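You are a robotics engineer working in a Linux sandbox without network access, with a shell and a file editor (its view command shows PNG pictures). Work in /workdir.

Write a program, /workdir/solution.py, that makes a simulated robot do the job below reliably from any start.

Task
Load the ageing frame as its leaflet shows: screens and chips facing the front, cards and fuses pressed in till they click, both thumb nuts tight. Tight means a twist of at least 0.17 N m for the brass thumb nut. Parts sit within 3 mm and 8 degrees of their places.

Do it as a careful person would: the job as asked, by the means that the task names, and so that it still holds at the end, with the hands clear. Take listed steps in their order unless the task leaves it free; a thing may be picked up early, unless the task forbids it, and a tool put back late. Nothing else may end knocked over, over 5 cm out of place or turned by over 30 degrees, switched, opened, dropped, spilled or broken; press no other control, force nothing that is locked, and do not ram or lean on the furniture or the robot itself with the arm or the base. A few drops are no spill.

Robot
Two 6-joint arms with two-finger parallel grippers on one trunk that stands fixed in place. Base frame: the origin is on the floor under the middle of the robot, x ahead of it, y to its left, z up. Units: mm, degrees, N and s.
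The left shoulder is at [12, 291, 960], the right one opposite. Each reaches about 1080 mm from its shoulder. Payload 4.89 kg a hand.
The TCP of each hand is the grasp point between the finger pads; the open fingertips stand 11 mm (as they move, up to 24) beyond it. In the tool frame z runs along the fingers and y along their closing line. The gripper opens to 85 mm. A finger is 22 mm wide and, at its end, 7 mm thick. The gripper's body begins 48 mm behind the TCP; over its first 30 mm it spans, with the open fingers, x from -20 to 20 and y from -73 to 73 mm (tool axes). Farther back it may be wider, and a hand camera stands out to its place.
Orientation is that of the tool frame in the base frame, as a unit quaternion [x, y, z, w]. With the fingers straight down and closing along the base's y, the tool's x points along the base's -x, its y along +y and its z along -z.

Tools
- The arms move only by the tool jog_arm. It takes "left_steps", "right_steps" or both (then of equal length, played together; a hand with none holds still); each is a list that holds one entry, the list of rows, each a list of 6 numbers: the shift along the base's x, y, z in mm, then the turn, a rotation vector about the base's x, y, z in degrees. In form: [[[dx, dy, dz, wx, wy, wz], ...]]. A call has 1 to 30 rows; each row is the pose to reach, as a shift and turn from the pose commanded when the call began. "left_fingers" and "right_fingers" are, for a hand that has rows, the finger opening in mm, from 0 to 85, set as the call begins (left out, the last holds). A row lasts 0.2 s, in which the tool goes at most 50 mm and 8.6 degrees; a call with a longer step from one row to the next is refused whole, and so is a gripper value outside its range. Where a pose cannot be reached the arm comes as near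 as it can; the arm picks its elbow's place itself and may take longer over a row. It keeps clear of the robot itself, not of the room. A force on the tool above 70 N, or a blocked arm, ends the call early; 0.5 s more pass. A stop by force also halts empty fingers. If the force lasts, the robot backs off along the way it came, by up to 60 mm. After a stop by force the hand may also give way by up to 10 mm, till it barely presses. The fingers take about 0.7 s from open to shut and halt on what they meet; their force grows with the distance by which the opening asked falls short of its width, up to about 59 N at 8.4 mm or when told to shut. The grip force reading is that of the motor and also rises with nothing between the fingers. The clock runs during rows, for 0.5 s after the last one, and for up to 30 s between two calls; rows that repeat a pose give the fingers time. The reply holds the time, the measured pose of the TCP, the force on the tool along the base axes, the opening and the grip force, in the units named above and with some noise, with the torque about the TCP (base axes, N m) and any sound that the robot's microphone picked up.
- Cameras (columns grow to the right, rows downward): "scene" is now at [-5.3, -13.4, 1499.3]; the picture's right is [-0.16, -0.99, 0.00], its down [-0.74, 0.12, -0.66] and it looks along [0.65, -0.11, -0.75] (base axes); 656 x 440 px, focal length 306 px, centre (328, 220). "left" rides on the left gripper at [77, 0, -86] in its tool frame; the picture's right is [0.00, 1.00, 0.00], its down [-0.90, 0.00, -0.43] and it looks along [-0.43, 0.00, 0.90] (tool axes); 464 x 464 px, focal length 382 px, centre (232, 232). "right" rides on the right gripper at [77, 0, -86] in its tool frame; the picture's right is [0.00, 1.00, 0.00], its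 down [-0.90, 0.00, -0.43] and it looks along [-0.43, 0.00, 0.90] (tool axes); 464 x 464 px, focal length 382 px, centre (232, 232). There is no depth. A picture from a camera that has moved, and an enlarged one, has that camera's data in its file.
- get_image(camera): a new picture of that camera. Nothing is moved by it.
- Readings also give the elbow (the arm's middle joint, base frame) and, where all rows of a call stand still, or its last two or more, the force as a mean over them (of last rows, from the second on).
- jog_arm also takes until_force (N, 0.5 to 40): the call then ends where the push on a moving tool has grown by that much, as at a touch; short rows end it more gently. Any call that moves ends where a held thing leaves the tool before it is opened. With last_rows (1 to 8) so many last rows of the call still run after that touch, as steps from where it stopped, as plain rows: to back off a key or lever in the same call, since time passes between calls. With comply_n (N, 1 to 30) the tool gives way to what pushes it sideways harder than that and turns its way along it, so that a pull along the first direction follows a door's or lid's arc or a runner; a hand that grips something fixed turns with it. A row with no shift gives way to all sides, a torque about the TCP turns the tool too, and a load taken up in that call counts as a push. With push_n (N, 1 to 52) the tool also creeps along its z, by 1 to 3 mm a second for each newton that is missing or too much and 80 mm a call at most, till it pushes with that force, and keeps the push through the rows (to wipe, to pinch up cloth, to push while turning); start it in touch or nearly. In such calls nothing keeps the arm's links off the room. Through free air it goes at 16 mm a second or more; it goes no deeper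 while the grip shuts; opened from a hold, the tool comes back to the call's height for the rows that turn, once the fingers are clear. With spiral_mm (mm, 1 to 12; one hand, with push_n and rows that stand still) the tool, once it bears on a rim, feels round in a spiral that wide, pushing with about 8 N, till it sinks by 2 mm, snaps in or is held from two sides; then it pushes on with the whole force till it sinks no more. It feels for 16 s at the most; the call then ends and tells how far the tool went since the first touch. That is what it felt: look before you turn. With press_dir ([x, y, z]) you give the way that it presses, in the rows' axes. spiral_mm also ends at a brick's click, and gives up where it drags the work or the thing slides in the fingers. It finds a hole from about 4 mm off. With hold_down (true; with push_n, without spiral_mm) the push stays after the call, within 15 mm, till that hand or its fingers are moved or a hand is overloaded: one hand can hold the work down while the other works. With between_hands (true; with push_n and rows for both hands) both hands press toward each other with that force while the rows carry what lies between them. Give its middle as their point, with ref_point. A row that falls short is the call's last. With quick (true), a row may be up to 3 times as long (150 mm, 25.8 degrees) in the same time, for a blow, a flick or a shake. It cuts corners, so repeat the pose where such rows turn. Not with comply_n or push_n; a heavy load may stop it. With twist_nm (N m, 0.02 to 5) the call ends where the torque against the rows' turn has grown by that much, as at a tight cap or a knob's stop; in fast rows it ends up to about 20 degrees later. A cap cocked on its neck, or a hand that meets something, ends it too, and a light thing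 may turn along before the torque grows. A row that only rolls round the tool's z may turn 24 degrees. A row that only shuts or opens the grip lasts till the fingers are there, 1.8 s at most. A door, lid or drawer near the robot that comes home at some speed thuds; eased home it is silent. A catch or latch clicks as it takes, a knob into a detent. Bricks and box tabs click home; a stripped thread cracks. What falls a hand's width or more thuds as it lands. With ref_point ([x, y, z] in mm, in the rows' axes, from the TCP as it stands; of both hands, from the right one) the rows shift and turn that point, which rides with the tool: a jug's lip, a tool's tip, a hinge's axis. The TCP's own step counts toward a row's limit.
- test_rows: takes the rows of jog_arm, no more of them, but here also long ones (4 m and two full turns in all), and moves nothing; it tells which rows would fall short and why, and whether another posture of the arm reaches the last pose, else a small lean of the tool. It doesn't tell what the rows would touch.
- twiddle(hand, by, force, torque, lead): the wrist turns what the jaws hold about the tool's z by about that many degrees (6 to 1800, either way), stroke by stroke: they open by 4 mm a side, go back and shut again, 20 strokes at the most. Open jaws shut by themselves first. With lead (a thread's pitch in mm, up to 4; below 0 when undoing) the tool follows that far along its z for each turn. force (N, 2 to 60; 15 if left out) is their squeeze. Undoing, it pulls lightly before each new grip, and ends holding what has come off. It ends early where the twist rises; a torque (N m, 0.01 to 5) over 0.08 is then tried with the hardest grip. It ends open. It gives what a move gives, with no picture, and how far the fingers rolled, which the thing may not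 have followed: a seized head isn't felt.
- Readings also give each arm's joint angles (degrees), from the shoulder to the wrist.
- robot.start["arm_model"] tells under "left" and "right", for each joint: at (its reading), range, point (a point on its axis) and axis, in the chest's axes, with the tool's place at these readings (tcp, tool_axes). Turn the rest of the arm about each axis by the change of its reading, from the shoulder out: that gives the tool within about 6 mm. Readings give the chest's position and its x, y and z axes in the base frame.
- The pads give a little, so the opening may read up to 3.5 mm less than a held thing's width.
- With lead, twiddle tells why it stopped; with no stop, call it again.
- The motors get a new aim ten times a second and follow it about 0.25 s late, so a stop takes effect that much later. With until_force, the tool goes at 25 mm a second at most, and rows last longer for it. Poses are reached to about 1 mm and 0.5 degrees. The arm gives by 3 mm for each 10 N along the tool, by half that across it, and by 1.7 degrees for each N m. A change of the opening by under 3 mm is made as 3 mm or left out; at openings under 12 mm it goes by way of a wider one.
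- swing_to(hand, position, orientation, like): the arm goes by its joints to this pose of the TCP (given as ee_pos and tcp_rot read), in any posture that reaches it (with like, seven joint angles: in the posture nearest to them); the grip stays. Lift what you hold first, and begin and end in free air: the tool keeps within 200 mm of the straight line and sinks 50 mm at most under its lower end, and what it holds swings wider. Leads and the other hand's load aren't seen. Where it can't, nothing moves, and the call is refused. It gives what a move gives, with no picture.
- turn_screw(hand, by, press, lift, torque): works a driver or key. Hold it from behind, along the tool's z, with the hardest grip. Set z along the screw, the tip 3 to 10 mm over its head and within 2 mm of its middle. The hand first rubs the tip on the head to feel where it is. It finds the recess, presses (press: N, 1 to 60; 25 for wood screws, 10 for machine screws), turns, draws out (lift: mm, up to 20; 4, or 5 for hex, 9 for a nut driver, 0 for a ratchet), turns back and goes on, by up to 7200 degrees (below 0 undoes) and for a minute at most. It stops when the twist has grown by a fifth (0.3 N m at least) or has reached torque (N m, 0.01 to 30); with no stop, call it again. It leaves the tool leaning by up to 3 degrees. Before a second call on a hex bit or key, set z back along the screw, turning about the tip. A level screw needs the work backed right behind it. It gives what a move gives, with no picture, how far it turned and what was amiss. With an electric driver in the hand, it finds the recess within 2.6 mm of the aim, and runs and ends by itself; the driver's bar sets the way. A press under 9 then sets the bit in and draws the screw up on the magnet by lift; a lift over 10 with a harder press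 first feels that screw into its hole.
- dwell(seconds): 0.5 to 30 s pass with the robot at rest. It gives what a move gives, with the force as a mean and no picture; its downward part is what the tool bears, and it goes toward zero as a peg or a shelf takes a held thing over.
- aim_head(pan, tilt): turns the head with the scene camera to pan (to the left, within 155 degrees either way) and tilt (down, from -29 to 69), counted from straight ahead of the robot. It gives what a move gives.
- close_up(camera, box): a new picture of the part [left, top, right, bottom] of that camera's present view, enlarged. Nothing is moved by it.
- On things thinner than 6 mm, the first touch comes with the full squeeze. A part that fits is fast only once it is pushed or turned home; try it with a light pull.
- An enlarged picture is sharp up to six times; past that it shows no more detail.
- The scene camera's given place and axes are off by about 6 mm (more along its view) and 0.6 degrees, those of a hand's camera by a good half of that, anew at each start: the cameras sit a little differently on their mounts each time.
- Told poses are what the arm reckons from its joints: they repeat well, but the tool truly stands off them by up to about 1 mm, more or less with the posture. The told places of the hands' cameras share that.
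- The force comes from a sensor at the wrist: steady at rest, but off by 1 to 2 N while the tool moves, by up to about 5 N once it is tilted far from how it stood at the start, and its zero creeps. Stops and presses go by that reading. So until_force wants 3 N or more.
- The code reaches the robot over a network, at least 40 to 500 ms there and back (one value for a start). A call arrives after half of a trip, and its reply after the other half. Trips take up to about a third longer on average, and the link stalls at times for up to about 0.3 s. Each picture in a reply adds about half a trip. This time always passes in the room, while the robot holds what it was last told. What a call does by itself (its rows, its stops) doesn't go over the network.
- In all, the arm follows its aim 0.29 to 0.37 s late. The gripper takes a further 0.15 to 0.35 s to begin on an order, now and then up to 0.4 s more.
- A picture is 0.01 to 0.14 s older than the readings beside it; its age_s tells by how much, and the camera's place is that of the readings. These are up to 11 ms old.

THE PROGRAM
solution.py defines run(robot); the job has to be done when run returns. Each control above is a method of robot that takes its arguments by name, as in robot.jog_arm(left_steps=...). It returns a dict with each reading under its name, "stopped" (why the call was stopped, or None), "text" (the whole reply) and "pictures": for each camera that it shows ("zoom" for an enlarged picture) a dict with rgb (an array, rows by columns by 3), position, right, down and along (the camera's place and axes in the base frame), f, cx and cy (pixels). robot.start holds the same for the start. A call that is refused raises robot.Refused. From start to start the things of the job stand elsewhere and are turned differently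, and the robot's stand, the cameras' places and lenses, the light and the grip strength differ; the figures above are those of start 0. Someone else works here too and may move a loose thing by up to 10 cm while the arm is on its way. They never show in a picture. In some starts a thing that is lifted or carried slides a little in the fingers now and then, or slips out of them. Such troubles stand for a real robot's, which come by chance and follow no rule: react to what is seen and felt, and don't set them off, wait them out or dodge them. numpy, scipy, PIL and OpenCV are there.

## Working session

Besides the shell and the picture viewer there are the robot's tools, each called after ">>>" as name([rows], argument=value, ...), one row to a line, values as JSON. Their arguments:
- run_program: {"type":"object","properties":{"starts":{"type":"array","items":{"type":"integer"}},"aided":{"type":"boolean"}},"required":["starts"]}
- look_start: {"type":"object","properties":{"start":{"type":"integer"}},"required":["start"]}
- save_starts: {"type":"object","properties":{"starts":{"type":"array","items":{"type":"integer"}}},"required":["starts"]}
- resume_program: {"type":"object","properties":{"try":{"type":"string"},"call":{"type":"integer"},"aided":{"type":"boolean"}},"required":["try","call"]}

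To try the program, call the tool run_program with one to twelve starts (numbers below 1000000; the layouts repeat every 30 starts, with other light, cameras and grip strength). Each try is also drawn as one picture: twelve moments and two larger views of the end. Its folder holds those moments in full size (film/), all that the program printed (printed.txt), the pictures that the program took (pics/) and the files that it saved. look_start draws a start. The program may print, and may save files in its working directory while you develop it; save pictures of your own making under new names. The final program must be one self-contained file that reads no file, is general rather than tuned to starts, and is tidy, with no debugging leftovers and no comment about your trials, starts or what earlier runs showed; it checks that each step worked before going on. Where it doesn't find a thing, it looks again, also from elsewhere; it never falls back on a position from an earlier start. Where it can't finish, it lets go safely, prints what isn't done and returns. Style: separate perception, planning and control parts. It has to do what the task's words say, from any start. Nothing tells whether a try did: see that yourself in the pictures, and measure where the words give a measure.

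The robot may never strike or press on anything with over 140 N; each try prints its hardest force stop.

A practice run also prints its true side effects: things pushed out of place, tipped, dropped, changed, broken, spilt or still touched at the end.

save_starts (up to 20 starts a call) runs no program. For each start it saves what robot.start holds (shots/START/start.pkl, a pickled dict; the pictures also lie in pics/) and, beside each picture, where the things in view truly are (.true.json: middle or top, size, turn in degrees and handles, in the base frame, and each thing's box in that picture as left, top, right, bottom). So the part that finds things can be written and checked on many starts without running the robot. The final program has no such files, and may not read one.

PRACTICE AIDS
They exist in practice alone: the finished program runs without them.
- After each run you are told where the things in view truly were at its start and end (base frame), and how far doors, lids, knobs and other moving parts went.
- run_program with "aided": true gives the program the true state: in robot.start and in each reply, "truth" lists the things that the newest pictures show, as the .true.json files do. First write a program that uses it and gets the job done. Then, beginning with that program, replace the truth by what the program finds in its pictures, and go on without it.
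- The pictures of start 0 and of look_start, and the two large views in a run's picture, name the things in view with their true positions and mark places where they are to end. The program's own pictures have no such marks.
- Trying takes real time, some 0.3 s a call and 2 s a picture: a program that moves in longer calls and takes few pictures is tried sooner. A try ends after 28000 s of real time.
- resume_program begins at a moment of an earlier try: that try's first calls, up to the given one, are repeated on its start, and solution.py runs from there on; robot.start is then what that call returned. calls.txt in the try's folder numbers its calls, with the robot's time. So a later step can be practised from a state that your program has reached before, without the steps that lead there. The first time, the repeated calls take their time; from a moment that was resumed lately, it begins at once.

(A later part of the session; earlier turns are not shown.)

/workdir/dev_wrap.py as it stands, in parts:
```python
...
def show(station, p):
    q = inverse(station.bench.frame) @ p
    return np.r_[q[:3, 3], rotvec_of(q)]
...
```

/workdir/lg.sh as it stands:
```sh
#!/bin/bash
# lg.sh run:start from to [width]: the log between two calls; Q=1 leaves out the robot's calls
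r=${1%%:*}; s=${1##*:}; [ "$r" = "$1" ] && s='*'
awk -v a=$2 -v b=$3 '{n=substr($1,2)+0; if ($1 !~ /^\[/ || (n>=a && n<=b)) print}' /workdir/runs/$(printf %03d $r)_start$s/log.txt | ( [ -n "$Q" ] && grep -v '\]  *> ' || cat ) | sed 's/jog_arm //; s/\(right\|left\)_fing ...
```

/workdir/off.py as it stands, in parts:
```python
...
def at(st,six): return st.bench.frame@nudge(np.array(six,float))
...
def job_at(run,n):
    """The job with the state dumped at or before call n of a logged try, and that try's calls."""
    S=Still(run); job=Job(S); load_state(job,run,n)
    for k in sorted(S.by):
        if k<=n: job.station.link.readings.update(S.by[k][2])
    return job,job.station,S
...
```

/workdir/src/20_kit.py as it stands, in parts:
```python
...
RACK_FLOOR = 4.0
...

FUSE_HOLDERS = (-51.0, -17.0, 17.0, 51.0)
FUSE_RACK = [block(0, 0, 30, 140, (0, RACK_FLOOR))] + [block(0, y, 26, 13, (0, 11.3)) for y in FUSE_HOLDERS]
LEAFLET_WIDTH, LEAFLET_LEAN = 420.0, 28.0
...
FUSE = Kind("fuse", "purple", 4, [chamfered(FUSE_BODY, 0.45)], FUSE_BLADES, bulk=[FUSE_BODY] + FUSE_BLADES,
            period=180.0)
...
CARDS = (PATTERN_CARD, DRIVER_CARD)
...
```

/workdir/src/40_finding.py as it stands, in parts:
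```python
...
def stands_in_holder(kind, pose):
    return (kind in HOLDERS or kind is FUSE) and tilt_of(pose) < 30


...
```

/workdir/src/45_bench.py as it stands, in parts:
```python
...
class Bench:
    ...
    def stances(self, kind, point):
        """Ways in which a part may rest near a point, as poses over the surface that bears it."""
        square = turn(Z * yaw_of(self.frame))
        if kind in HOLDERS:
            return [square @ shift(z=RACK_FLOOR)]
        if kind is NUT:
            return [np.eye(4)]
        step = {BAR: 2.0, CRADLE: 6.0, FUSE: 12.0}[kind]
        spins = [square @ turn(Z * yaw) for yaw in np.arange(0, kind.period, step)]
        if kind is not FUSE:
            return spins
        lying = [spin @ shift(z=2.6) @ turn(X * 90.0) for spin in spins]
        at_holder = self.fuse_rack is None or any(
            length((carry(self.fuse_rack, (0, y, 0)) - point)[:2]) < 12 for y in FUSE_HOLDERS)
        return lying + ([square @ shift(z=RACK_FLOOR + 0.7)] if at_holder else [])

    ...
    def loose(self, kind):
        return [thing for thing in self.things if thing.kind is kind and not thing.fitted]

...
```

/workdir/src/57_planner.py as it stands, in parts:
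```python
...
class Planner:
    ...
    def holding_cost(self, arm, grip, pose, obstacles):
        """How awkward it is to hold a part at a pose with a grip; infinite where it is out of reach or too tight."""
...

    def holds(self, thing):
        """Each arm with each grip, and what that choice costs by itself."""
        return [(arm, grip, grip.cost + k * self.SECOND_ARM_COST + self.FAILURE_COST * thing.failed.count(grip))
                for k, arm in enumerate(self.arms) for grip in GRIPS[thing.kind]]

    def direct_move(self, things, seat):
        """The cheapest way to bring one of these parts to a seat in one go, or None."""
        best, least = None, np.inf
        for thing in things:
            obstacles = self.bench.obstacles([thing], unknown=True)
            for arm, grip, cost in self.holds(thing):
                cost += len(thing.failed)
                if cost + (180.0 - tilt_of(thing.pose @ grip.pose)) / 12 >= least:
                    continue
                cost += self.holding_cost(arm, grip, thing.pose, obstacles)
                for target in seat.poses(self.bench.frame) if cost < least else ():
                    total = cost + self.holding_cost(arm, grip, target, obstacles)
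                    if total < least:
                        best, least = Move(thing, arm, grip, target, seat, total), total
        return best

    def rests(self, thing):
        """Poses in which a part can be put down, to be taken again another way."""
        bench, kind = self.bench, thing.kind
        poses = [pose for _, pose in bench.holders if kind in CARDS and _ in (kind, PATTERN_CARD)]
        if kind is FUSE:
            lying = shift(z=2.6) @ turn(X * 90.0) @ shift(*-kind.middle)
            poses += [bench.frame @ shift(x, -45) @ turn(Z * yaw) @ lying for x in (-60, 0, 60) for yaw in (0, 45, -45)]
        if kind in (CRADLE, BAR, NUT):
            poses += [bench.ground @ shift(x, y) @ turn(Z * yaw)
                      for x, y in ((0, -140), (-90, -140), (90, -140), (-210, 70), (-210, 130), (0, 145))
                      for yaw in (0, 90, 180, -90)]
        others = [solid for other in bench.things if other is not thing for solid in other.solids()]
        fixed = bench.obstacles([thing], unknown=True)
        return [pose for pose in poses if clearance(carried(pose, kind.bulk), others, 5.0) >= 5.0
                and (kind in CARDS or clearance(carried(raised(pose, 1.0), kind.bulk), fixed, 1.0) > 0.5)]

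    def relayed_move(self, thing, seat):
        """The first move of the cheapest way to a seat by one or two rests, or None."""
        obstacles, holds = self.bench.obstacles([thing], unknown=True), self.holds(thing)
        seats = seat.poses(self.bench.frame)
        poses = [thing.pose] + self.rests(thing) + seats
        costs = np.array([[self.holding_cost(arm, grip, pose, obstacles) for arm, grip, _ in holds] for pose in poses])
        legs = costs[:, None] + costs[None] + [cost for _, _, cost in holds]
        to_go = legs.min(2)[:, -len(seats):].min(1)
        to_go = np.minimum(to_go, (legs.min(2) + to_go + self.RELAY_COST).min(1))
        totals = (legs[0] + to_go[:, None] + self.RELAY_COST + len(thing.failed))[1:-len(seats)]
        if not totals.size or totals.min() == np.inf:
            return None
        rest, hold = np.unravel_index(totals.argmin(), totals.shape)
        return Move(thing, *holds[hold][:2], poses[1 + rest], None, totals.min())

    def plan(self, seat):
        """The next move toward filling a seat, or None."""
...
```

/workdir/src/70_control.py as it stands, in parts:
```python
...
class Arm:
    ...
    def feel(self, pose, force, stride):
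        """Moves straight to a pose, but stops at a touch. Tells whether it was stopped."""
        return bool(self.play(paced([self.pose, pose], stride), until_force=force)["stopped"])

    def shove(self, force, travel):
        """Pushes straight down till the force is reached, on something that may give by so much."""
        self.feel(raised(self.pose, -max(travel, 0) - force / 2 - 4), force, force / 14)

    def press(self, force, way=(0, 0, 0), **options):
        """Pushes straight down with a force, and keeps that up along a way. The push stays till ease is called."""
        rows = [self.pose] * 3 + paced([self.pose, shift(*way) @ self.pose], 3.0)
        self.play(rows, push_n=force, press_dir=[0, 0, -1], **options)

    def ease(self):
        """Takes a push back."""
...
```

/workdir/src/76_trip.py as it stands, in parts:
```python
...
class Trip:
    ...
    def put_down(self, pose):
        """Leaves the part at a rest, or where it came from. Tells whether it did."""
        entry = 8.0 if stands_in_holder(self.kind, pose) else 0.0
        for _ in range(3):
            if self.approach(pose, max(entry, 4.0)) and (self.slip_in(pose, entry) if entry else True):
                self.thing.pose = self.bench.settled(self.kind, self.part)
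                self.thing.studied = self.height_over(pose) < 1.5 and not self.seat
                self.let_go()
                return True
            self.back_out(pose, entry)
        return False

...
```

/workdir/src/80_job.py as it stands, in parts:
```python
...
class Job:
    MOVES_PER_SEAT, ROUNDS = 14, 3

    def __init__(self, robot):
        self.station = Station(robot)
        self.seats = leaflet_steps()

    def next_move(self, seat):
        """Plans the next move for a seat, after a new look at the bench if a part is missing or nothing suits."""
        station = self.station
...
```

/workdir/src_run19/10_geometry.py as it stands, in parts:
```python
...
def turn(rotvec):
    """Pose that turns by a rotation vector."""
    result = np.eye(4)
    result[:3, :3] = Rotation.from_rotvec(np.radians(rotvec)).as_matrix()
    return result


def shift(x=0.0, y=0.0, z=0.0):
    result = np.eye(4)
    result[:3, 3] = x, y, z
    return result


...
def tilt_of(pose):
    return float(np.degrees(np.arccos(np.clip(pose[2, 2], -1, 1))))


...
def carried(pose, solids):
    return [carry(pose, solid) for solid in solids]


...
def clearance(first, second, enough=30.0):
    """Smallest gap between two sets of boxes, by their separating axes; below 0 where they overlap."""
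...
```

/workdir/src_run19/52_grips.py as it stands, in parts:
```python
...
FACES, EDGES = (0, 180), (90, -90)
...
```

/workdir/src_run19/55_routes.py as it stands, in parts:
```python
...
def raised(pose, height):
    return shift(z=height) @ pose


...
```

```bash
cd /workdir && for r in 19:1 19:10 19:13 18:0; do echo $r; Q=1 ./lg.sh $r 130 310 130 | grep 'MOVE fuse . seat\|push\|contact\|pressed\|seated\|lies at' | sed -n '/MOVE fuse/,$p' | cut -d' ' -f3-14 | awk '/MOVE/{printf "\n%s %s %s %s %s %s %s %s %s:", $3,$6,$7,$8,$9,$10,$11,"","";next} /push/{gsub(/[\[\]]/,""); printf " p%s z%s r%s,%s;", $2,$5,$6,$7; next} /contact/{gsub(/[\[\]]/,""); printf " c y%s z%s;", $3,$4; next} /pressed|lies/{printf " %s;", $0}'; echo; done; ./lg.sh 20:1 304 308 190 | grep '>'; Q=1 ./lg.sh 20:1 345 520 110 | grep 'MOVE\|MISHAP\|pressed\|seated' 
```

```text
19:1

1 ((0, 0, 14), 0, 0, 4)  : c y23.35 z6.78; p15 z5.28 r-0.28,0.19; p30 z5.18 r-0.26,-0.17; p50 z-0.82 r-0.11,-0.23;
2 ((0, 0, 14), 0, 0, 4)  : c y23.39 z6.99; p15 z5.59 r-0.34,0.05; p30 z5.19 r-0.26,-0.16; p50 z5.09 r-0.23,-0.52; c y23.68 z7.01; p15 z5.81 r0.21,-0.12; p30 z4.21 r0.26,-0.22; p50 z0.01 r0.3,-0.33;
3 ((0, 0, 14), 0, 0, 4)  : c y23.49 z6.83; p15 z5.23 r0.26,0.02; p30 z0.73 r0.3,-0.09;
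19:10

1 ((0, 0, 14), 0, 0, 4)  :
1 ((0, 0, 14), 0, 0, 4)  : c y22.61 z7.43; p15 z5.93 r-0.27,-0.12; p30 z3.73 r-0.08,-0.29; p50 z-0.27 r0.03,-0.24;
2 ((0, 0, 14), 0, 0, 4)  : c y23.1 z7.; p15 z5.3 r0.12,0.14; p30 z0.6 r0.32,-0.03; c y-35.84 z2.48;
3 ((0, -1.80, 14.50), -90, -35, 3)  : c y23.32 z7.38; p15 z5.69 r0.06,1.01; p30 z1.39 r0.79,2.32; c y-35.2 z3.5;
4 ((0, -1.80, 14.50), -90, -35, 3)  : c y23.69 z6.82; p15 z5.77 r0.21,0.98; p30 z5.09 r0.85,2.38; p50 z0.45 r0.74,3.46;
19:13

1 ((0, 0, 14), 0, 0, 4)  : c y23.26 z6.07; p15 z4.47 r-0.19,-0.4; p30 z0.47 r-0.12,-0.25;
2 ((0, 0, 14), 0, 0, 4)  : c y23.6 z6.74; p15 z5.34 r-0.02,-0.23; p30 z4.84 r-0.04,-0.48; p50 z-1.76 r0.13,-0.29;
3 ((0, 0, 14), 0, 0, 4)  : c y23.52 z6.56; p15 z4.86 r-0.02,-0.27; p30 z4.86 r-0.04,-0.53; p50 z-2.04 r0.19,-0.19; c y-35.47 z2.72;
4 ((0, -1.80, 14.50), -90, -35, 3)  : c y23.37 z7.05; p15 z5.21 r0.43,1.32; p30 z0.89 r0.62,2.09; c y63.86 z43.67; lies at [ 0.57 0.22 -0.88 0.24 0.16 0.33]; c y63.21 z58.95;
18:0

1 ((0, 0, 14), 0, 0, 4)  : c y22.83 z8.08; p12 z6.18 r-0.02,-0.24; c y22.78 z7.57; p12 z6.47 r0.,0.01; c y23.02 z7.41; p12 z6.21 r0.04,-0.11; c y23.56 z6.; p12 z6.1 r-0.09,0.21; p25 z5.9 r0.02,0.26; p50 z0.8 r0.04,-0.11; c y-35.38 z2.48;
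2 ((0, -1.80, 14.50), -90, -35, 3)  : c y23.66 z6.97; p12 z5.39 r0.42,1.14; p25 z2.39 r0.76,1.98;
3 ((0, -1.80, 14.50), -90, -35, 3)  : c y23.31 z7.44; p12 z6.08 r0.09,0.97; p25 z1.93 r0.42,1.63; c y-36.03 z2.62;
4 ((0, -1.80, 14.50), -90, -35, 3)  : c y23.8 z7.52; p12 z6.08 r0.21,1.11; p25 z4.68 r-0.56,-1.95; p50 z1.15 r0.87,3.91;
[304 572s] > r 12 {until_force:4} [ 792.6 -219.5 804.7] F [-0.7 1. -2.9] M [-0.01 -0.31 -0.07] w 18.80 g 54.50 stops so far: 2, the hardest at 70 N | stopped in row 3 (right hand): touch
[305 576s] > r 21 {until_force:12} [ 792.7 -219.6 802.3] F [ 0.4 1.8 -2.2] M [-0.05 -0.29 -0.07] w 18.80 g 54.40 stops so far: 2, the hardest at 70 N | stopped in row 12 (right hand): touch
[306 578s] > r 12 {until_force:26} [ 792.6 -219.5 801.6] F [-0.7 3.1 0.8] M [-0.14 -0.4 -0.13] w 18.80 g 54.90 stops so far: 2, the hardest at 70 N | stopped in row 10 (right hand): touch
[307 581s] > r 10 {until_force:40} [ 792.3 -218.5 799.7] F [-2.7 2.8 -0.3] M [ 0.1 -0.36 -0.02] w 19.20 g 54.70 stops so far: 2, the hardest at 70 N | stopped in row 9 (right hand): touch
[375 702s] MISHAP fuse 4 it didn't go in
[379 711s] MOVE fuse 4 seat right ((0, -1.80, 14.50), -90, -40, 3) 10.71 from [ 50.83 -36.45 2.6 84.84 35.46 3
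[463 875s] MISHAP fuse 4 it didn't go in
[467 884s] MOVE fuse 4 seat right ((0, -1.80, 14.50), -90, -35, 3) 15.49 from [ 51.5 -37.1 2.6 84.81 35.57 35.
[490 934s] seated [ 100.51 22.95 1.39 0. -0.55 -179.99] 1 (([100.19 23.36 10.88], (770, 789), 135, 2))
```

```bash
cd /workdir && python3 - <<'E'
p='src/57_planner.py'; s=open(p).read()
s=s.replace('''    def holds(self, thing):''','''    def seating_cost(self, arm, grip, seat, pose, obstacles):
        """The same at a seat. A hard push wants the tool upright."""
        return self.holding_cost(arm, grip, pose, obstacles) + seat.clicks * (180.0 - tilt_of(pose @ grip.pose)) / 3

    def holds(self, thing):''')
s=s.replace("total = cost + self.holding_cost(arm, grip, target, obstacles)","total = cost + self.seating_cost(arm, grip, seat, target, obstacles)")
s=s.replace('''        poses = [thing.pose] + self.rests(thing) + seats
        costs = np.array([[self.holding_cost(arm, grip, pose, obstacles) for arm, grip, _ in holds] for pose in poses])
''','''        poses = [thing.pose] + self.rests(thing)
        costs = np.array([[self.holding_cost(arm, grip, pose, obstacles) for arm, grip, _ in holds] for pose in poses]
                         + [[self.seating_cost(arm, grip, seat, pose, obstacles) for arm, grip, _ in holds]
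                            for pose in seats])
''')
s=s.replace('''for yaw in (0, 45, -45)]
''','''for yaw in (0, 45, -45)]
            if bench.fuse_rack is not None:
                poses += [bench.fuse_rack @ shift(0, y, FUSE_IN_HOLDER) @ turn(Z * spin)
                          for y in FUSE_HOLDERS for spin in FACES]
''')
s=s.replace("and (kind in CARDS or clearance(","and (stands_in_holder(kind, pose) or clearance(")
s=s.replace('''                and (stands_in_holder(kind, pose) or clearance(carried(raised(pose, 1.0), kind.bulk), fixed, 1.0) > 0.5)]''','''                and (stands_in_holder(kind, pose)
                     or clearance(carried(raised(pose, 1.0), kind.bulk), fixed, 1.0) > 0.5)]''')
open(p,'w').write(s)
p='src/20_kit.py'; s=open(p).read()
s=s.replace('''FUSE_HOLDERS = (-51.0, -17.0, 17.0, 51.0)
''','''FUSE_HOLDERS, FUSE_IN_HOLDER = (-51.0, -17.0, 17.0, 51.0), 4.7
''')
open(p,'w').write(s)
p='src/45_bench.py'; s=open(p).read()
s=s.replace("shift(z=RACK_FLOOR + 0.7)","shift(z=FUSE_IN_HOLDER)"); open(p,'w').write(s)
p='src/76_trip.py'; s=open(p).read()
s=s.replace("entry = 8.0 if stands_in_holder(self.kind, pose) else 0.0","entry = (6.6 if self.kind is FUSE else 8.0) if stands_in_holder(self.kind, pose) else 0.0")
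open(p,'w').write(s)
p='src/70_control.py'; s=open(p).read()
old=s[s.index('    def shove('):s.index('    def press(')]
new='''    def shove(self, force, travel):
        """Pushes straight down till the force is reached, on something that may give by so much.

        The arm gives more along the tool than across it, so its aim leans a little the way of the tool.
        """
        along = self.pose[:3, 2]
        way = -Z - 0.5 * along * along[2]
        self.feel(shift(*way / -way[2] * (max(travel, 0) + force / 2 + 4)) @ self.pose, force, force / 12)

'''
s=s.replace(old,new); open(p,'w').write(s)
p='src/80_job.py'; s=open(p).read()
s=s.replace("MOVES_PER_SEAT, ROUNDS = 14, 3","MOVES_PER_SEAT, ROUNDS = 20, 3"); open(p,'w').write(s)
E
cat > tmp/t16.py <<'E'
exec(open('/workdir/off.py').read())
job,st,S=job_at('19:1',246); b=st.bench
t=b.loose(FUSE)[0]; t.pose=at(st,[236.82,-81.08,-25.4,76.35,-56.89,-56.89])
import time
seat=job.seats[8]
for _ in range(4):
    t0=time.time(); m=st.planner.plan(seat); print(m.seat and 'seat',show(st,m.target),m.arm.side,m.grip.label,m.cost,time.time()-t0); t.pose=m.target
    if m.seat: break
E
python3 tmp/t16.py; python3 build.py
```

```text
None [ 50.81 -35.81   2.6   84.92  35.18  35.18] right ((0, np.float64(-1.8), 13), -90, -75, 3) 25.374039149189194 4.996784925460815
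None [200.26 -36.45 -23.3    0.     0.   179.96] right ((0, np.float64(-1.8), 14.5), -90, -35, 3) 15.756200432146219 5.58942723274231
seat [100.2  23.2   0.4   0.    0.  180. ] right ((0, 0, 14), 180, 0, 4) 0.23491717187781497 0.03386116027832031
2145 lines
```

>>> run_program(starts=[2,3,5,6,7,8,11,12,14,15,16,17], aided=true)

```text
start 2: the program ran to its end; ended at 834 s after 418 calls; force stops 0; side effects: none; picture: runs/021_start2/film.png
truly, at the start (base frame, mm): brown module cradle middle [591.0, 9.0, 766.0], turned -37.0 degrees; burn-in display middle [493.0, -120.0, 774.0], turned -45.0 degrees; brown module cradle middle [635.0, 43.0, 766.0], turned -45.0 degrees; burn-in display middle [518.0, -96.0, 774.0], turned -45.0 degrees; brown module cradle middle [713.0, 80.0, 766.0], turned 141.0 degrees; burn-in display middle [542.0, -72.0, 774.0], turned -45.0 degrees; brown module cradle middle [747.0, 198.0, 766.0], turned 179.0 degrees; burn-in display middle [566.0, -48.0, 774.0], turned -45.0 degrees; red clamp bar middle [860.0, -97.0, 744.0], turned -41.0 degrees; purple blade fuse middle [803.0, -448.0, 745.0], turned 166.0 degrees; green driver card middle [918.0, -323.0, 766.0], turned -45.0 degrees; purple blade fuse middle [822.0, -401.0, 755.0], turned -45.0 degrees; green driver card middle [942.0, -299.0, 766.0], turned -45.0 degrees; purple blade fuse middle [846.0, -377.0, 755.0], turned -45.0 degrees; green driver card middle [991.0, -251.0, 766.0], turned -45.0 degrees; purple blade fuse middle [870.0, -353.0, 755.0], turned -45.0 degrees
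truly, at the end (base frame, mm): brown module cradle middle [591.0, 9.0, 766.0], turned -37.0 degrees; burn-in display middle [493.0, -120.0, 774.0], turned -45.0 degrees; brown module cradle middle [635.0, 43.0, 766.0], turned -45.0 degrees; burn-in display middle [518.0, -96.0, 774.0], turned -45.0 degrees; brown module cradle middle [713.0, 80.0, 766.0], turned 141.0 degrees; burn-in display middle [542.0, -72.0, 774.0], turned -45.0 degrees; brown module cradle middle [747.0, 198.0, 766.0], turned 179.0 degrees; burn-in display middle [566.0, -48.0, 774.0], turned -45.0 degrees; red clamp bar middle [860.0, -97.0, 744.0], turned -41.0 degrees; purple blade fuse middle [810.0, -453.0, 743.0], turned 165.0 degrees; green driver card middle [777.0, -118.0, 790.0], turned -45.0 degrees; purple blade fuse middle [822.0, -401.0, 755.0], turned -45.0 degrees; green driver card middle [808.0, -149.0, 790.0], turned -45.0 degrees; purple blade fuse middle [846.0, -377.0, 755.0], turned -45.0 degrees; green driver card middle [839.0, -180.0, 790.0], turned -46.0 degrees; purple blade fuse middle [870.0, -353.0, 755.0], turned -45.0 degrees
pattern card: it doesn't sit right
fuse 1: the fingers didn't get hold of it
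fuse 1: the fingers didn't get hold of it
fuse 1: the fingers didn't get hold of it
fuse 1: the fingers didn't get hold of it
fuse 1: the fingers didn't get hold of it
fuse 1: the fingers didn't get hold of it
fuse 1: the fingers didn't get hold of it
fuse 1: the fingers didn't get hold of it
fuse 1: the fingers didn't get hold of it
Stopped: fuse 1 couldn't be fitted
Not done: fuse 1, fuse 2, fuse 3, fuse 4, clamp bar, thumb nut 1, thumb nut 2, cradle 1, cradle 2, cradle 3, cradle 4, display 1, display 2, display 3, display 4

start 3: the program ran to its end; ended at 952 s after 418 calls; force stops 0; side effects: none; picture: runs/021_start3/film.png
truly, at the start (base frame, mm): brown module cradle middle [531.0, 3.0, 766.0], turned 135.0 degrees; burn-in display middle [423.0, -120.0, 774.0], turned -45.0 degrees; brown module cradle middle [576.0, 42.0, 766.0], turned 138.0 degrees; burn-in display middle [447.0, -96.0, 774.0], turned -45.0 degrees; brown module cradle middle [395.0, -37.0, 766.0], turned 36.0 degrees; burn-in display middle [471.0, -72.0, 774.0], turned -45.0 degrees; brown module cradle middle [610.0, 126.0, 766.0], turned -58.0 degrees; burn-in display middle [495.0, -48.0, 774.0], turned -45.0 degrees; red clamp bar middle [773.0, -39.0, 744.0], turned 139.0 degrees; purple blade fuse middle [728.0, -425.0, 755.0], turned -45.0 degrees; green driver card middle [848.0, -323.0, 766.0], turned -45.0 degrees; purple blade fuse middle [784.0, -460.0, 743.0], turned 64.0 degrees; green driver card middle [872.0, -299.0, 766.0], turned -45.0 degrees; purple blade fuse middle [781.0, -402.0, 745.0], turned 169.0 degrees; green driver card middle [920.0, -251.0, 766.0], turned -45.0 degrees; purple blade fuse middle [800.0, -353.0, 755.0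], turned -45.0 degrees
truly, at the end (base frame, mm): brown module cradle middle [531.0, 3.0, 766.0], turned 135.0 degrees; burn-in display middle [423.0, -120.0, 774.0], turned -45.0 degrees; brown module cradle middle [576.0, 42.0, 766.0], turned 138.0 degrees; burn-in display middle [447.0, -96.0, 774.0], turned -45.0 degrees; brown module cradle middle [395.0, -37.0, 766.0], turned 36.0 degrees; burn-in display middle [471.0, -72.0, 774.0], turned -45.0 degrees; brown module cradle middle [610.0, 126.0, 766.0], turned -58.0 degrees; burn-in display middle [495.0, -48.0, 774.0], turned -45.0 degrees; red clamp bar middle [773.0, -39.0, 744.0], turned 139.0 degrees; purple blade fuse middle [678.0, -147.0, 779.0], turned -45.0 degrees; green driver card middle [706.0, -118.0, 790.0], turned -45.0 degrees; green driver card middle [738.0, -149.0, 790.0], turned -45.0 degrees; green driver card middle [769.0, -180.0, 790.0], turned -45.0 degrees; purple blade fuse middle [709.0, -178.0, 779.0], turned -45.0 degrees; green driver card middle [800.0, -211.0, 790.0], turned -45.0 degrees; blue pattern card middle [667.0, -78.0, 790.0], turned -45.0 degrees
Stopped: fuse 4 couldn't be fitted
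Not done: fuse 4, clamp bar, thumb nut 1, thumb nut 2, cradle 1, cradle 2, cradle 3, cradle 4, display 1, display 2, display 3, display 4

start 5: the program ran to its end; ended at 1466 s after 599 calls; force stops 0; side effects: none; picture: runs/021_start5/film.png
truly, at the start (base frame, mm): brown module cradle middle [464.0, -59.0, 766.0], turned -40.0 degrees; burn-in display middle [352.0, -191.0, 774.0], turned -45.0 degrees; brown module cradle middle [512.0, -41.0, 766.0], turned -46.0 degrees; burn-in display middle [376.0, -167.0, 774.0], turned -45.0 degrees; brown module cradle middle [532.0, 20.0, 766.0], turned -39.0 degrees; burn-in display middle [400.0, -143.0, 774.0], turned -45.0 degrees; brown module cradle middle [589.0, 131.0, 766.0], turned -142.0 degrees; burn-in display middle [424.0, -119.0, 774.0], turned -45.0 degrees; red clamp bar middle [752.0, -144.0, 744.0], turned -39.0 degrees; purple blade fuse middle [657.0, -496.0, 755.0], turned -45.0 degrees; green driver card middle [777.0, -394.0, 766.0], turned -45.0 degrees; purple blade fuse middle [681.0, -561.0, 743.0], turned -166.0 degrees; green driver card middle [801.0, -370.0, 766.0], turned -45.0 degrees; purple blade fuse middle [705.0, -448.0, 755.0], turned -45.0 degrees; green driver card middle [849.0, -322.0, 766.0], turned -45.0 degrees; purple blade fuse middle [729.0, -424.0, 755.0], turned -45.0 degrees
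truly, at the end (base frame, mm): brown module cradle middle [647.0, -319.0, 794.0], turned -45.0 degrees; burn-in display middle [551.0, -224.0, 804.0], turned -45.0 degrees; brown module cradle middle [612.0, -353.0, 794.0], turned -45.0 degrees; burn-in display middle [647.0, -320.0, 804.0], turned -45.0 degrees; brown module cradle middle [550.0, -223.0, 794.0], turned -45.0 degrees; burn-in display middle [613.0, -354.0, 804.0], turned -45.0 degrees; brown module cradle middle [516.0, -257.0, 794.0], turned -45.0 degrees; burn-in display middle [517.0, -257.0, 804.0], turned -45.0 degrees; red clamp bar middle [658.0, -211.0, 817.0], turned -45.0 degrees; purple blade fuse middle [607.0, -217.0, 779.0], turned -45.0 degrees; green driver card middle [636.0, -189.0, 790.0], turned -45.0 degrees; purple blade fuse middle [701.0, -311.0, 779.0], turned 135.0 degrees; green driver card middle [698.0, -251.0, 790.0], turned -45.0 degrees; purple blade fuse middle [638.0, -248.0, 779.0], turned -45.0 degrees; green driver card middle [667.0, -220.0, 790.0], turned -45.0 degrees; purple blade fuse middle [670.0, -280.0, 779.0], turned -45.0 degrees
The frame is loaded.

start 6: the program ran to its end; ended at 1419 s after 549 calls; force stops 0; side effects: none; picture: runs/021_start6/film.png
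truly, at the start (base frame, mm): brown module cradle middle [518.0, 24.0, 766.0], turned -45.0 degrees; burn-in display middle [387.0, -85.0, 774.0], turned -45.0 degrees; brown module cradle middle [520.0, 86.0, 766.0], turned -49.0 degrees; burn-in display middle [411.0, -61.0, 774.0], turned -45.0 degrees; brown module cradle middle [570.0, 113.0, 766.0], turned -51.0 degrees; burn-in display middle [435.0, -37.0, 774.0], turned -45.0 degrees; brown module cradle middle [645.0, 258.0, 766.0], turned -146.0 degrees; burn-in display middle [460.0, -13.0, 774.0], turned -45.0 degrees; red clamp bar middle [736.0, -41.0, 744.0], turned -42.0 degrees; purple blade fuse middle [729.0, -428.0, 743.0], turned 77.0 degrees; green driver card middle [812.0, -288.0, 766.0], turned -45.0 degrees; purple blade fuse middle [716.0, -366.0, 755.0], turned -45.0 degrees; green driver card middle [836.0, -264.0, 766.0], turned -45.0 degrees; purple blade fuse middle [740.0, -342.0, 755.0], turned -45.0 degrees; green driver card middle [884.0, -216.0, 766.0], turned -45.0 degrees; purple blade fuse middle [764.0, -318.0, 755.0], turned -45.0 degrees
truly, at the end (base frame, mm): brown module cradle middle [586.0, -117.0, 794.0], turned -45.0 degrees; burn-in display middle [682.0, -213.0, 804.0], turned -45.0 degrees; brown module cradle middle [682.0, -213.0, 794.0], turned -45.0 degrees; burn-in display middle [586.0, -117.0, 804.0], turned -45.0 degrees; brown module cradle middle [648.0, -246.0, 794.0], turned -45.0 degrees; burn-in display middle [649.0, -246.0, 804.0], turned -45.0 degrees; brown module cradle middle [553.0, -150.0, 794.0], turned -45.0 degrees; burn-in display middle [553.0, -151.0, 804.0], turned -45.0 degrees; red clamp bar middle [693.0, -105.0, 817.0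], turned -45.0 degrees; purple blade fuse middle [736.0, -205.0, 779.0], turned 135.0 degrees; green driver card middle [671.0, -83.0, 790.0], turned -45.0 degrees; purple blade fuse middle [643.0, -111.0, 779.0], turned -45.0 degrees; green driver card middle [764.0, -176.0, 790.0], turned -45.0 degrees; purple blade fuse middle [674.0, -143.0, 779.0], turned -45.0 degrees; green driver card middle [702.0, -114.0, 790.0], turned -45.0 degrees; purple blade fuse middle [705.0, -174.0, 779.0], turned -45.0 degrees
The frame is loaded.

start 7: the program ran to its end; ended at 1507 s after 611 calls; force stops 0; side effects: none; picture: runs/021_start7/film.png
truly, at the start (base frame, mm): brown module cradle middle [490.0, 26.0, 766.0], turned -44.0 degrees; burn-in display middle [387.0, -85.0, 774.0], turned -45.0 degrees; brown module cradle middle [513.0, 70.0, 766.0], turned -44.0 degrees; burn-in display middle [411.0, -61.0, 774.0], turned -45.0 degrees; brown module cradle middle [557.0, 116.0, 766.0], turned -60.0 degrees; burn-in display middle [435.0, -37.0, 774.0], turned -45.0 degrees; brown module cradle middle [621.0, 196.0, 766.0], turned 19.0 degrees; burn-in display middle [460.0, -13.0, 774.0], turned -45.0 degrees; red clamp bar middle [758.0, -19.0, 744.0], turned -41.0 degrees; purple blade fuse middle [738.0, -421.0, 743.0], turned 74.0 degrees; green driver card middle [812.0, -288.0, 766.0], turned -45.0 degrees; purple blade fuse middle [617.0, -379.0, 743.0], turned 92.0 degrees; green driver card middle [836.0, -264.0, 766.0], turned -45.0 degrees; purple blade fuse middle [740.0, -342.0, 755.0], turned -45.0 degrees; green driver card middle [884.0, -216.0, 766.0], turned -45.0 degrees; purple blade fuse middle [764.0, -318.0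, 755.0], turned -45.0 degrees
truly, at the end (base frame, mm): brown module cradle middle [552.0, -150.0, 794.0], turned -45.0 degrees; burn-in display middle [683.0, -213.0, 804.0], turned -45.0 degrees; brown module cradle middle [586.0, -117.0, 794.0], turned -45.0 degrees; burn-in display middle [586.0, -117.0, 804.0], turned -45.0 degrees; brown module cradle middle [648.0, -246.0, 794.0], turned -45.0 degrees; burn-in display middle [648.0, -247.0, 804.0], turned -45.0 degrees; brown module cradle middle [682.0, -213.0, 794.0], turned -45.0 degrees; burn-in display middle [552.0, -151.0, 804.0], turned -45.0 degrees; red clamp bar middle [694.0, -106.0, 817.0], turned -45.0 degrees; purple blade fuse middle [736.0, -204.0, 779.0], turned 135.0 degrees; green driver card middle [702.0, -114.0, 790.0], turned -45.0 degrees; purple blade fuse middle [705.0, -174.0, 779.0], turned 135.0 degrees; green driver card middle [733.0, -145.0, 790.0], turned -45.0 degrees; purple blade fuse middle [643.0, -111.0, 779.0], turned -45.0 degrees; green driver card middle [671.0, -83.0, 790.0], turned -45.0 degrees; purple blade fuse middle [674.0, -142.0, 779.0], turned -45.0 degrees
The frame is loaded.

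start 8: the program ran to its end; ended at 1004 s after 389 calls; force stops 0; side effects: none; picture: runs/021_start8/film.png
truly, at the start (base frame, mm): brown module cradle middle [572.0, 109.0, 766.0], turned -36.0 degrees; burn-in display middle [458.0, -14.0, 774.0], turned -45.0 degrees; brown module cradle middle [592.0, 165.0, 766.0], turned -51.0 degrees; burn-in display middle [482.0, 10.0, 774.0], turned -45.0 degrees; brown module cradle middle [643.0, 199.0, 766.0], turned -50.0 degrees; burn-in display middle [506.0, 34.0, 774.0], turned -45.0 degrees; brown module cradle middle [732.0, 299.0, 766.0], turned 102.0 degrees; burn-in display middle [530.0, 58.0, 774.0], turned -45.0 degrees; red clamp bar middle [810.0, 15.0, 744.0], turned -42.0 degrees; purple blade fuse middle [763.0, -319.0, 755.0], turned -45.0 degrees; green driver card middle [883.0, -217.0, 766.0], turned -45.0 degrees; purple blade fuse middle [851.0, -337.0, 743.0], turned 168.0 degrees; green driver card middle [907.0, -193.0, 766.0], turned -45.0 degrees; purple blade fuse middle [811.0, -271.0, 755.0], turned -45.0 degrees; green driver card middle [955.0, -145.0, 766.0], turned -45.0 degrees; purple blade fuse middle [835.0, -247.0, 755.0], turned -45.0 degrees
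truly, at the end (base frame, mm): brown module cradle middle [572.0, 109.0, 766.0], turned -36.0 degrees; burn-in display middle [458.0, -14.0, 774.0], turned -45.0 degrees; brown module cradle middle [592.0, 165.0, 766.0], turned -51.0 degrees; burn-in display middle [482.0, 10.0, 774.0], turned -45.0 degrees; brown module cradle middle [643.0, 199.0, 766.0], turned -50.0 degrees; burn-in display middle [506.0, 34.0, 774.0], turned -45.0 degrees; brown module cradle middle [732.0, 299.0, 766.0], turned 102.0 degrees; burn-in display middle [530.0, 58.0, 774.0], turned -45.0 degrees; red clamp bar middle [810.0, 15.0, 744.0], turned -42.0 degrees; green driver card middle [773.0, -43.0, 790.0], turned -45.0 degrees; purple blade fuse middle [900.0, -321.0, 743.0], turned 180.0 degrees; green driver card middle [742.0, -12.0, 790.0], turned -45.0 degrees; green driver card middle [804.0, -74.0, 790.0], turned -45.0 degrees; green driver card middle [835.0, -106.0, 790.0], turned -45.0 degrees; blue pattern card middle [702.0, 27.0, 790.0], turned -45.0 degrees; brass thumb nut middle [582.0, -159.0, 747.0], turned -80.0 degrees
fuse 2: it slipped out of the fingers
fuse 4: the fingers didn't get hold of it
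fuse 4: the grip doesn't suit
fuse 4: the grip doesn't suit
Stopped: fuse 4 couldn't be fitted
Not done: fuse 4, clamp bar, thumb nut 1, thumb nut 2, cradle 1, cradle 2, cradle 3, cradle 4, display 1, display 2, display 3, display 4

start 11: the program ran to its end; ended at 986 s after 335 calls; force stops 0; side effects: none; picture: runs/021_start11/film.png
truly, at the start (base frame, mm): brown module cradle middle [523.0, -51.0, 766.0], turned -40.0 degrees; burn-in display middle [423.0, -191.0, 774.0], turned -45.0 degrees; brown module cradle middle [560.0, -26.0, 766.0], turned -47.0 degrees; burn-in display middle [447.0, -167.0, 774.0], turned -45.0 degrees; brown module cradle middle [601.0, -6.0, 766.0], turned -42.0 degrees; burn-in display middle [471.0, -143.0, 774.0], turned -45.0 degrees; brown module cradle middle [611.0, 68.0, 766.0], turned -25.0 degrees; burn-in display middle [495.0, -119.0, 774.0], turned -45.0 degrees; red clamp bar middle [785.0, -148.0, 744.0], turned 124.0 degrees; purple blade fuse middle [708.0, -508.0, 746.0], turned -152.0 degrees; green driver card middle [848.0, -394.0, 766.0], turned -45.0 degrees; purple blade fuse middle [752.0, -472.0, 755.0], turned -45.0 degrees; green driver card middle [872.0, -370.0, 766.0], turned -45.0 degrees; purple blade fuse middle [752.0, -443.0, 745.0], turned 115.0 degrees; green driver card middle [920.0, -322.0, 766.0], turned -45.0 degrees; purple blade fuse middle [800.0, -424.0, 755.0], turned -45.0 degrees
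truly, at the end (base frame, mm): brown module cradle middle [523.0, -51.0, 766.0], turned -40.0 degrees; burn-in display middle [423.0, -191.0, 774.0], turned -45.0 degrees; brown module cradle middle [560.0, -26.0, 766.0], turned -47.0 degrees; burn-in display middle [447.0, -167.0, 774.0], turned -45.0 degrees; brown module cradle middle [601.0, -6.0, 766.0], turned -42.0 degrees; burn-in display middle [471.0, -143.0, 774.0], turned -45.0 degrees; brown module cradle middle [611.0, 68.0, 766.0], turned -25.0 degrees; burn-in display middle [495.0, -119.0, 774.0], turned -45.0 degrees; red clamp bar middle [785.0, -148.0, 744.0], turned 124.0 degrees; purple blade fuse middle [707.0, -514.0, 745.0], turned -154.0 degrees; green driver card middle [769.0, -251.0, 790.0], turned -45.0 degrees; purple blade fuse middle [678.0, -217.0, 779.0], turned -45.0 degrees; green driver card middle [706.0, -189.0, 790.0], turned -45.0 degrees; purple blade fuse middle [739.0, -445.0, 743.0], turned 105.0 degrees; green driver card middle [800.0, -282.0, 790.0], turned -45.0 degrees; purple blade fuse middle [709.0, -248.0, 779.0], turned -45.0 degrees
Stopped: fuse 3 couldn't be fitted
Not done: fuse 3, fuse 4, clamp bar, thumb nut 1, thumb nut 2, cradle 1, cradle 2, cradle 3, cradle 4, display 1, display 2, display 3, display 4

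start 12: the program ran to its end; ended at 1391 s after 493 calls; force stops 0; side effects: none; picture: runs/021_start12/film.png
truly, at the start (base frame, mm): brown module cradle middle [532.0, 13.0, 766.0], turned -49.0 degrees; burn-in display middle [423.0, -120.0, 774.0], turned -45.0 degrees; brown module cradle middle [556.0, 52.0, 766.0], turned -49.0 degrees; burn-in display middle [447.0, -96.0, 774.0], turned -45.0 degrees; brown module cradle middle [622.0, 63.0, 766.0], turned -41.0 degrees; burn-in display middle [471.0, -72.0, 774.0], turned -45.0 degrees; brown module cradle middle [693.0, 197.0, 766.0], turned 32.0 degrees; burn-in display middle [495.0, -48.0, 774.0], turned -45.0 degrees; red clamp bar middle [783.0, -86.0, 744.0], turned -53.0 degrees; purple blade fuse middle [728.0, -425.0, 755.0], turned -45.0 degrees; green driver card middle [848.0, -323.0, 766.0], turned -45.0 degrees; purple blade fuse middle [752.0, -401.0, 755.0], turned -45.0 degrees; green driver card middle [872.0, -299.0, 766.0], turned -45.0 degrees; purple blade fuse middle [776.0, -377.0, 755.0], turned -45.0 degrees; green driver card middle [920.0, -251.0, 766.0], turned -45.0 degrees; purple blade fuse middle [800.0, -353.0, 755.0], turned -45.0 degrees
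truly, at the end (base frame, mm): brown module cradle middle [683.0, -282.0, 794.0], turned -45.0 degrees; burn-in display middle [718.0, -248.0, 804.0], turned -45.0 degrees; brown module cradle middle [587.0, -186.0, 794.0], turned -45.0 degrees; burn-in display middle [621.0, -153.0, 804.0], turned -45.0 degrees; brown module cradle middle [621.0, -152.0, 794.0], turned -45.0 degrees; burn-in display middle [684.0, -283.0, 804.0], turned -45.0 degrees; brown module cradle middle [717.0, -248.0, 794.0], turned -45.0 degrees; burn-in display middle [587.0, -187.0, 804.0], turned -45.0 degrees; red clamp bar middle [729.0, -141.0, 817.0], turned -45.0 degrees; purple blade fuse middle [678.0, -147.0, 779.0], turned -45.0 degrees; green driver card middle [737.0, -149.0, 790.0], turned -45.0 degrees; purple blade fuse middle [709.0, -178.0, 779.0], turned -45.0 degrees; green driver card middle [769.0, -180.0, 790.0], turned -45.0 degrees; purple blade fuse middle [741.0, -209.0, 779.0], turned -45.0 degrees; green driver card middle [706.0, -118.0, 790.0], turned -45.0 degrees; purple blade fuse middle [772.0, -240.0, 779.0], turned -45.0 degrees
The frame is loaded.

start 14: the program ran to its end; ended at 1463 s after 588 calls; force stops 1, the hardest at 70 N; side effects: none; picture: runs/021_start14/film.png
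truly, at the start (base frame, mm): brown module cradle middle [520.0, 83.0, 766.0], turned -51.0 degrees; burn-in display middle [423.0, -50.0, 774.0], turned -45.0 degrees; brown module cradle middle [570.0, 103.0, 766.0], turned -53.0 degrees; burn-in display middle [447.0, -25.0, 774.0], turned -45.0 degrees; brown module cradle middle [618.0, 155.0, 766.0], turned -44.0 degrees; burn-in display middle [471.0, -1.0, 774.0], turned -45.0 degrees; brown module cradle middle [647.0, 193.0, 766.0], turned 145.0 degrees; burn-in display middle [495.0, 23.0, 774.0], turned -45.0 degrees; red clamp bar middle [791.0, 2.0, 744.0], turned -48.0 degrees; purple blade fuse middle [728.0, -354.0, 755.0], turned -45.0 degrees; green driver card middle [848.0, -253.0, 766.0], turned -45.0 degrees; purple blade fuse middle [752.0, -330.0, 755.0], turned -45.0 degrees; green driver card middle [872.0, -229.0, 766.0], turned -45.0 degrees; purple blade fuse middle [776.0, -306.0, 755.0], turned -45.0 degrees; green driver card middle [920.0, -181.0, 766.0], turned -45.0 degrees; purple blade fuse middle [800.0, -282.0, 755.0], turned -45.0 degrees
truly, at the end (base frame, mm): brown module cradle middle [588.0, -115.0, 794.0], turned -45.0 degrees; burn-in display middle [718.0, -178.0, 804.0], turned -45.0 degrees; brown module cradle middle [621.0, -81.0, 794.0], turned -45.0 degrees; burn-in display middle [622.0, -82.0, 804.0], turned -45.0 degrees; brown module cradle middle [717.0, -177.0, 794.0], turned -45.0 degrees; burn-in display middle [684.0, -211.0, 804.0], turned -45.0 degrees; brown module cradle middle [684.0, -211.0, 794.0], turned -45.0 degrees; burn-in display middle [588.0, -115.0, 804.0], turned -45.0 degrees; red clamp bar middle [729.0, -69.0, 817.0],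 turned -45.0 degrees; purple blade fuse middle [679.0, -76.0, 779.0], turned -45.0 degrees; green driver card middle [737.0, -79.0, 790.0], turned -45.0 degrees; purple blade fuse middle [709.0, -107.0, 779.0], turned -45.0 degrees; green driver card middle [769.0, -110.0, 790.0], turned -45.0 degrees; purple blade fuse middle [741.0, -139.0, 780.0], turned -45.0 degrees; green driver card middle [706.0, -48.0, 790.0], turned -45.0 degrees; purple blade fuse middle [772.0, -169.0, 779.0], turned -45.0 degrees
cradle 4: it slipped out of the fingers
display 2: it slipped out of the fingers
The frame is loaded.

start 15: the program ran to its end; ended at 436 s after 222 calls; force stops 0; side effects: none; picture: runs/021_start15/film.png
truly, at the start (base frame, mm): brown module cradle middle [512.0, 31.0, 766.0], turned -44.0 degrees; burn-in display middle [387.0, -85.0, 774.0], turned -45.0 degrees; brown module cradle middle [530.0, 75.0, 766.0], turned -46.0 degrees; burn-in display middle [411.0, -61.0, 774.0], turned -45.0 degrees; brown module cradle middle [559.0, 135.0, 766.0], turned -42.0 degrees; burn-in display middle [435.0, -37.0, 774.0], turned -45.0 degrees; brown module cradle middle [653.0, 257.0, 766.0], turned 77.0 degrees; burn-in display middle [460.0, -13.0, 774.0], turned -45.0 degrees; red clamp bar middle [792.0, -45.0, 744.0], turned -48.0 degrees; purple blade fuse middle [692.0, -390.0, 755.0], turned -45.0 degrees; green driver card middle [812.0, -288.0, 766.0], turned -45.0 degrees; purple blade fuse middle [716.0, -366.0, 755.0], turned -45.0 degrees; green driver card middle [836.0, -264.0, 766.0], turned -45.0 degrees; purple blade fuse middle [732.0, -321.0, 745.0], turned -98.0 degrees; green driver card middle [884.0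, -216.0, 766.0], turned -45.0 degrees; purple blade fuse middle [764.0, -318.0, 755.0], turned -45.0 degrees
truly, at the end (base frame, mm): brown module cradle middle [512.0, 31.0, 766.0], turned -44.0 degrees; burn-in display middle [387.0, -85.0, 774.0], turned -45.0 degrees; brown module cradle middle [530.0, 75.0, 766.0], turned -46.0 degrees; burn-in display middle [411.0, -61.0, 774.0], turned -45.0 degrees; brown module cradle middle [559.0, 135.0, 766.0], turned -42.0 degrees; burn-in display middle [435.0, -37.0, 774.0], turned -45.0 degrees; brown module cradle middle [653.0, 257.0, 766.0], turned 77.0 degrees; burn-in display middle [460.0, -13.0, 774.0], turned -45.0 degrees; red clamp bar middle [792.0, -45.0, 744.0], turned -48.0 degrees; purple blade fuse middle [643.0, -111.0, 779.0], turned -45.0 degrees; green driver card middle [733.0, -145.0, 790.0], turned -45.0 degrees; green driver card middle [764.0, -176.0, 790.0], turned -45.0 degrees; purple blade fuse middle [732.0, -321.0, 745.0], turned -98.0 degrees; green driver card middle [671.0, -83.0, 790.0], turned -45.0 degrees; green driver card middle [702.0, -114.0, 790.0], turned -45.0 degrees; blue pattern card middle [631.0, -43.0, 790.0], turned -45.0 degrees
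Stopped: no part for fuse 4 was found within reach
Not done: fuse 4, clamp bar, thumb nut 1, thumb nut 2, cradle 1, cradle 2, cradle 3, cradle 4, display 1, display 2, display 3, display 4

start 16: the program ran to its end; ended at 1411 s after 579 calls; force stops 0; side effects: none; picture: runs/021_start16/film.png
truly, at the start (base frame, mm): brown module cradle middle [557.0, 107.0, 766.0], turned -40.0 degrees; burn-in display middle [458.0, -14.0, 774.0], turned -45.0 degrees; brown module cradle middle [589.0, 143.0, 766.0], turned -52.0 degrees; burn-in display middle [482.0, 10.0, 774.0], turned -45.0 degrees; brown module cradle middle [618.0, 214.0, 766.0], turned 133.0 degrees; burn-in display middle [506.0, 34.0, 774.0], turned -45.0 degrees; brown module cradle middle [675.0, 240.0, 766.0], turned -46.0 degrees; burn-in display middle [530.0, 58.0, 774.0], turned -45.0 degrees; red clamp bar middle [838.0, 41.0, 744.0], turned -44.0 degrees; purple blade fuse middle [763.0, -319.0, 755.0], turned -45.0 degrees; green driver card middle [883.0, -217.0, 766.0], turned -45.0 degrees; purple blade fuse middle [711.0, -289.0, 743.0], turned -136.0 degrees; green driver card middle [907.0, -193.0, 766.0], turned -45.0 degrees; purple blade fuse middle [811.0, -271.0, 755.0], turned -45.0 degrees; green driver card middle [955.0, -145.0, 766.0], turned -45.0 degrees; purple blade fuse middle [835.0, -247.0, 755.0], turned -45.0 degrees
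truly, at the end (base frame, mm): brown module cradle middle [623.0, -80.0, 794.0], turned -45.0 degrees; burn-in display middle [754.0, -142.0, 804.0], turned -45.0 degrees; brown module cradle middle [657.0, -46.0, 794.0], turned -45.0 degrees; burn-in display middle [657.0, -46.0, 804.0], turned -45.0 degrees; brown module cradle middle [719.0, -176.0, 794.0], turned -45.0 degrees; burn-in display middle [720.0, -176.0, 804.0], turned -45.0 degrees; brown module cradle middle [753.0, -142.0, 794.0], turned -45.0 degrees; burn-in display middle [624.0, -80.0, 804.0], turned -45.0 degrees; red clamp bar middle [764.0, -34.0, 817.0], turned -45.0 degrees; purple blade fuse middle [713.0, -40.0, 779.0], turned -45.0 degrees; green driver card middle [742.0, -12.0, 790.0], turned -45.0 degrees; purple blade fuse middle [807.0, -134.0, 779.0], turned 135.0 degrees; green driver card middle [773.0, -43.0, 790.0], turned -45.0 degrees; purple blade fuse middle [745.0, -72.0, 779.0], turned -45.0 degrees; green driver card middle [804.0, -74.0, 790.0], turned -45.0 degrees; purple blade fuse middle [776.0, -103.0, 779.0], turned -45.0 degrees
The frame is loaded.

start 17: the program ran to its end; ended at 1226 s after 480 calls; force stops 0; side effects: none; picture: runs/021_start17/film.png
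truly, at the start (base frame, mm): brown module cradle middle [554.0, 66.0, 766.0], turned -46.0 degrees; burn-in display middle [423.0, -50.0, 774.0], turned -45.0 degrees; brown module cradle middle [565.0, 129.0, 766.0], turned -44.0 degrees; burn-in display middle [447.0, -25.0, 774.0], turned -45.0 degrees; brown module cradle middle [636.0, 131.0, 766.0], turned -60.0 degrees; burn-in display middle [471.0, -1.0, 774.0], turned -45.0 degrees; brown module cradle middle [714.0, 300.0, 766.0], turned 42.0 degrees; burn-in display middle [495.0, 23.0, 774.0], turned -45.0 degrees; red clamp bar middle [797.0, -24.0, 744.0], turned -44.0 degrees; purple blade fuse middle [728.0, -354.0, 755.0], turned -45.0 degrees; green driver card middle [848.0, -253.0, 766.0], turned -45.0 degrees; purple blade fuse middle [752.0, -330.0, 755.0], turned -45.0 degrees; green driver card middle [872.0, -229.0, 766.0], turned -45.0 degrees; purple blade fuse middle [776.0, -306.0, 755.0], turned -45.0 degrees; green driver card middle [920.0, -181.0, 766.0], turned -45.0 degrees; purple blade fuse middle [800.0, -282.0, 755.0], turned -45.0 degrees
truly, at the end (base frame, mm): brown module cradle middle [621.0, -81.0, 794.0], turned -45.0 degrees; burn-in display middle [718.0, -177.0, 804.0], turned -45.0 degrees; brown module cradle middle [718.0, -177.0, 794.0], turned -45.0 degrees; burn-in display middle [621.0, -82.0, 804.0], turned -45.0 degrees; brown module cradle middle [683.0, -211.0, 794.0], turned -45.0 degrees; burn-in display middle [684.0, -212.0, 804.0], turned -45.0 degrees; brown module cradle middle [587.0, -115.0, 794.0], turned -45.0 degrees; burn-in display middle [587.0, -115.0, 804.0], turned -45.0 degrees; red clamp bar middle [729.0, -70.0, 817.0],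 turned -45.0 degrees; purple blade fuse middle [678.0, -76.0, 779.0], turned -45.0 degrees; green driver card middle [737.0, -79.0, 790.0], turned -45.0 degrees; purple blade fuse middle [709.0, -107.0, 779.0], turned -45.0 degrees; green driver card middle [769.0, -110.0, 790.0], turned -45.0 degrees; purple blade fuse middle [740.0, -138.0, 779.0], turned -45.0 degrees; green driver card middle [706.0, -48.0, 790.0], turned -45.0 degrees; purple blade fuse middle [772.0, -169.0, 779.0], turned -45.0 degrees
The frame is loaded.
```

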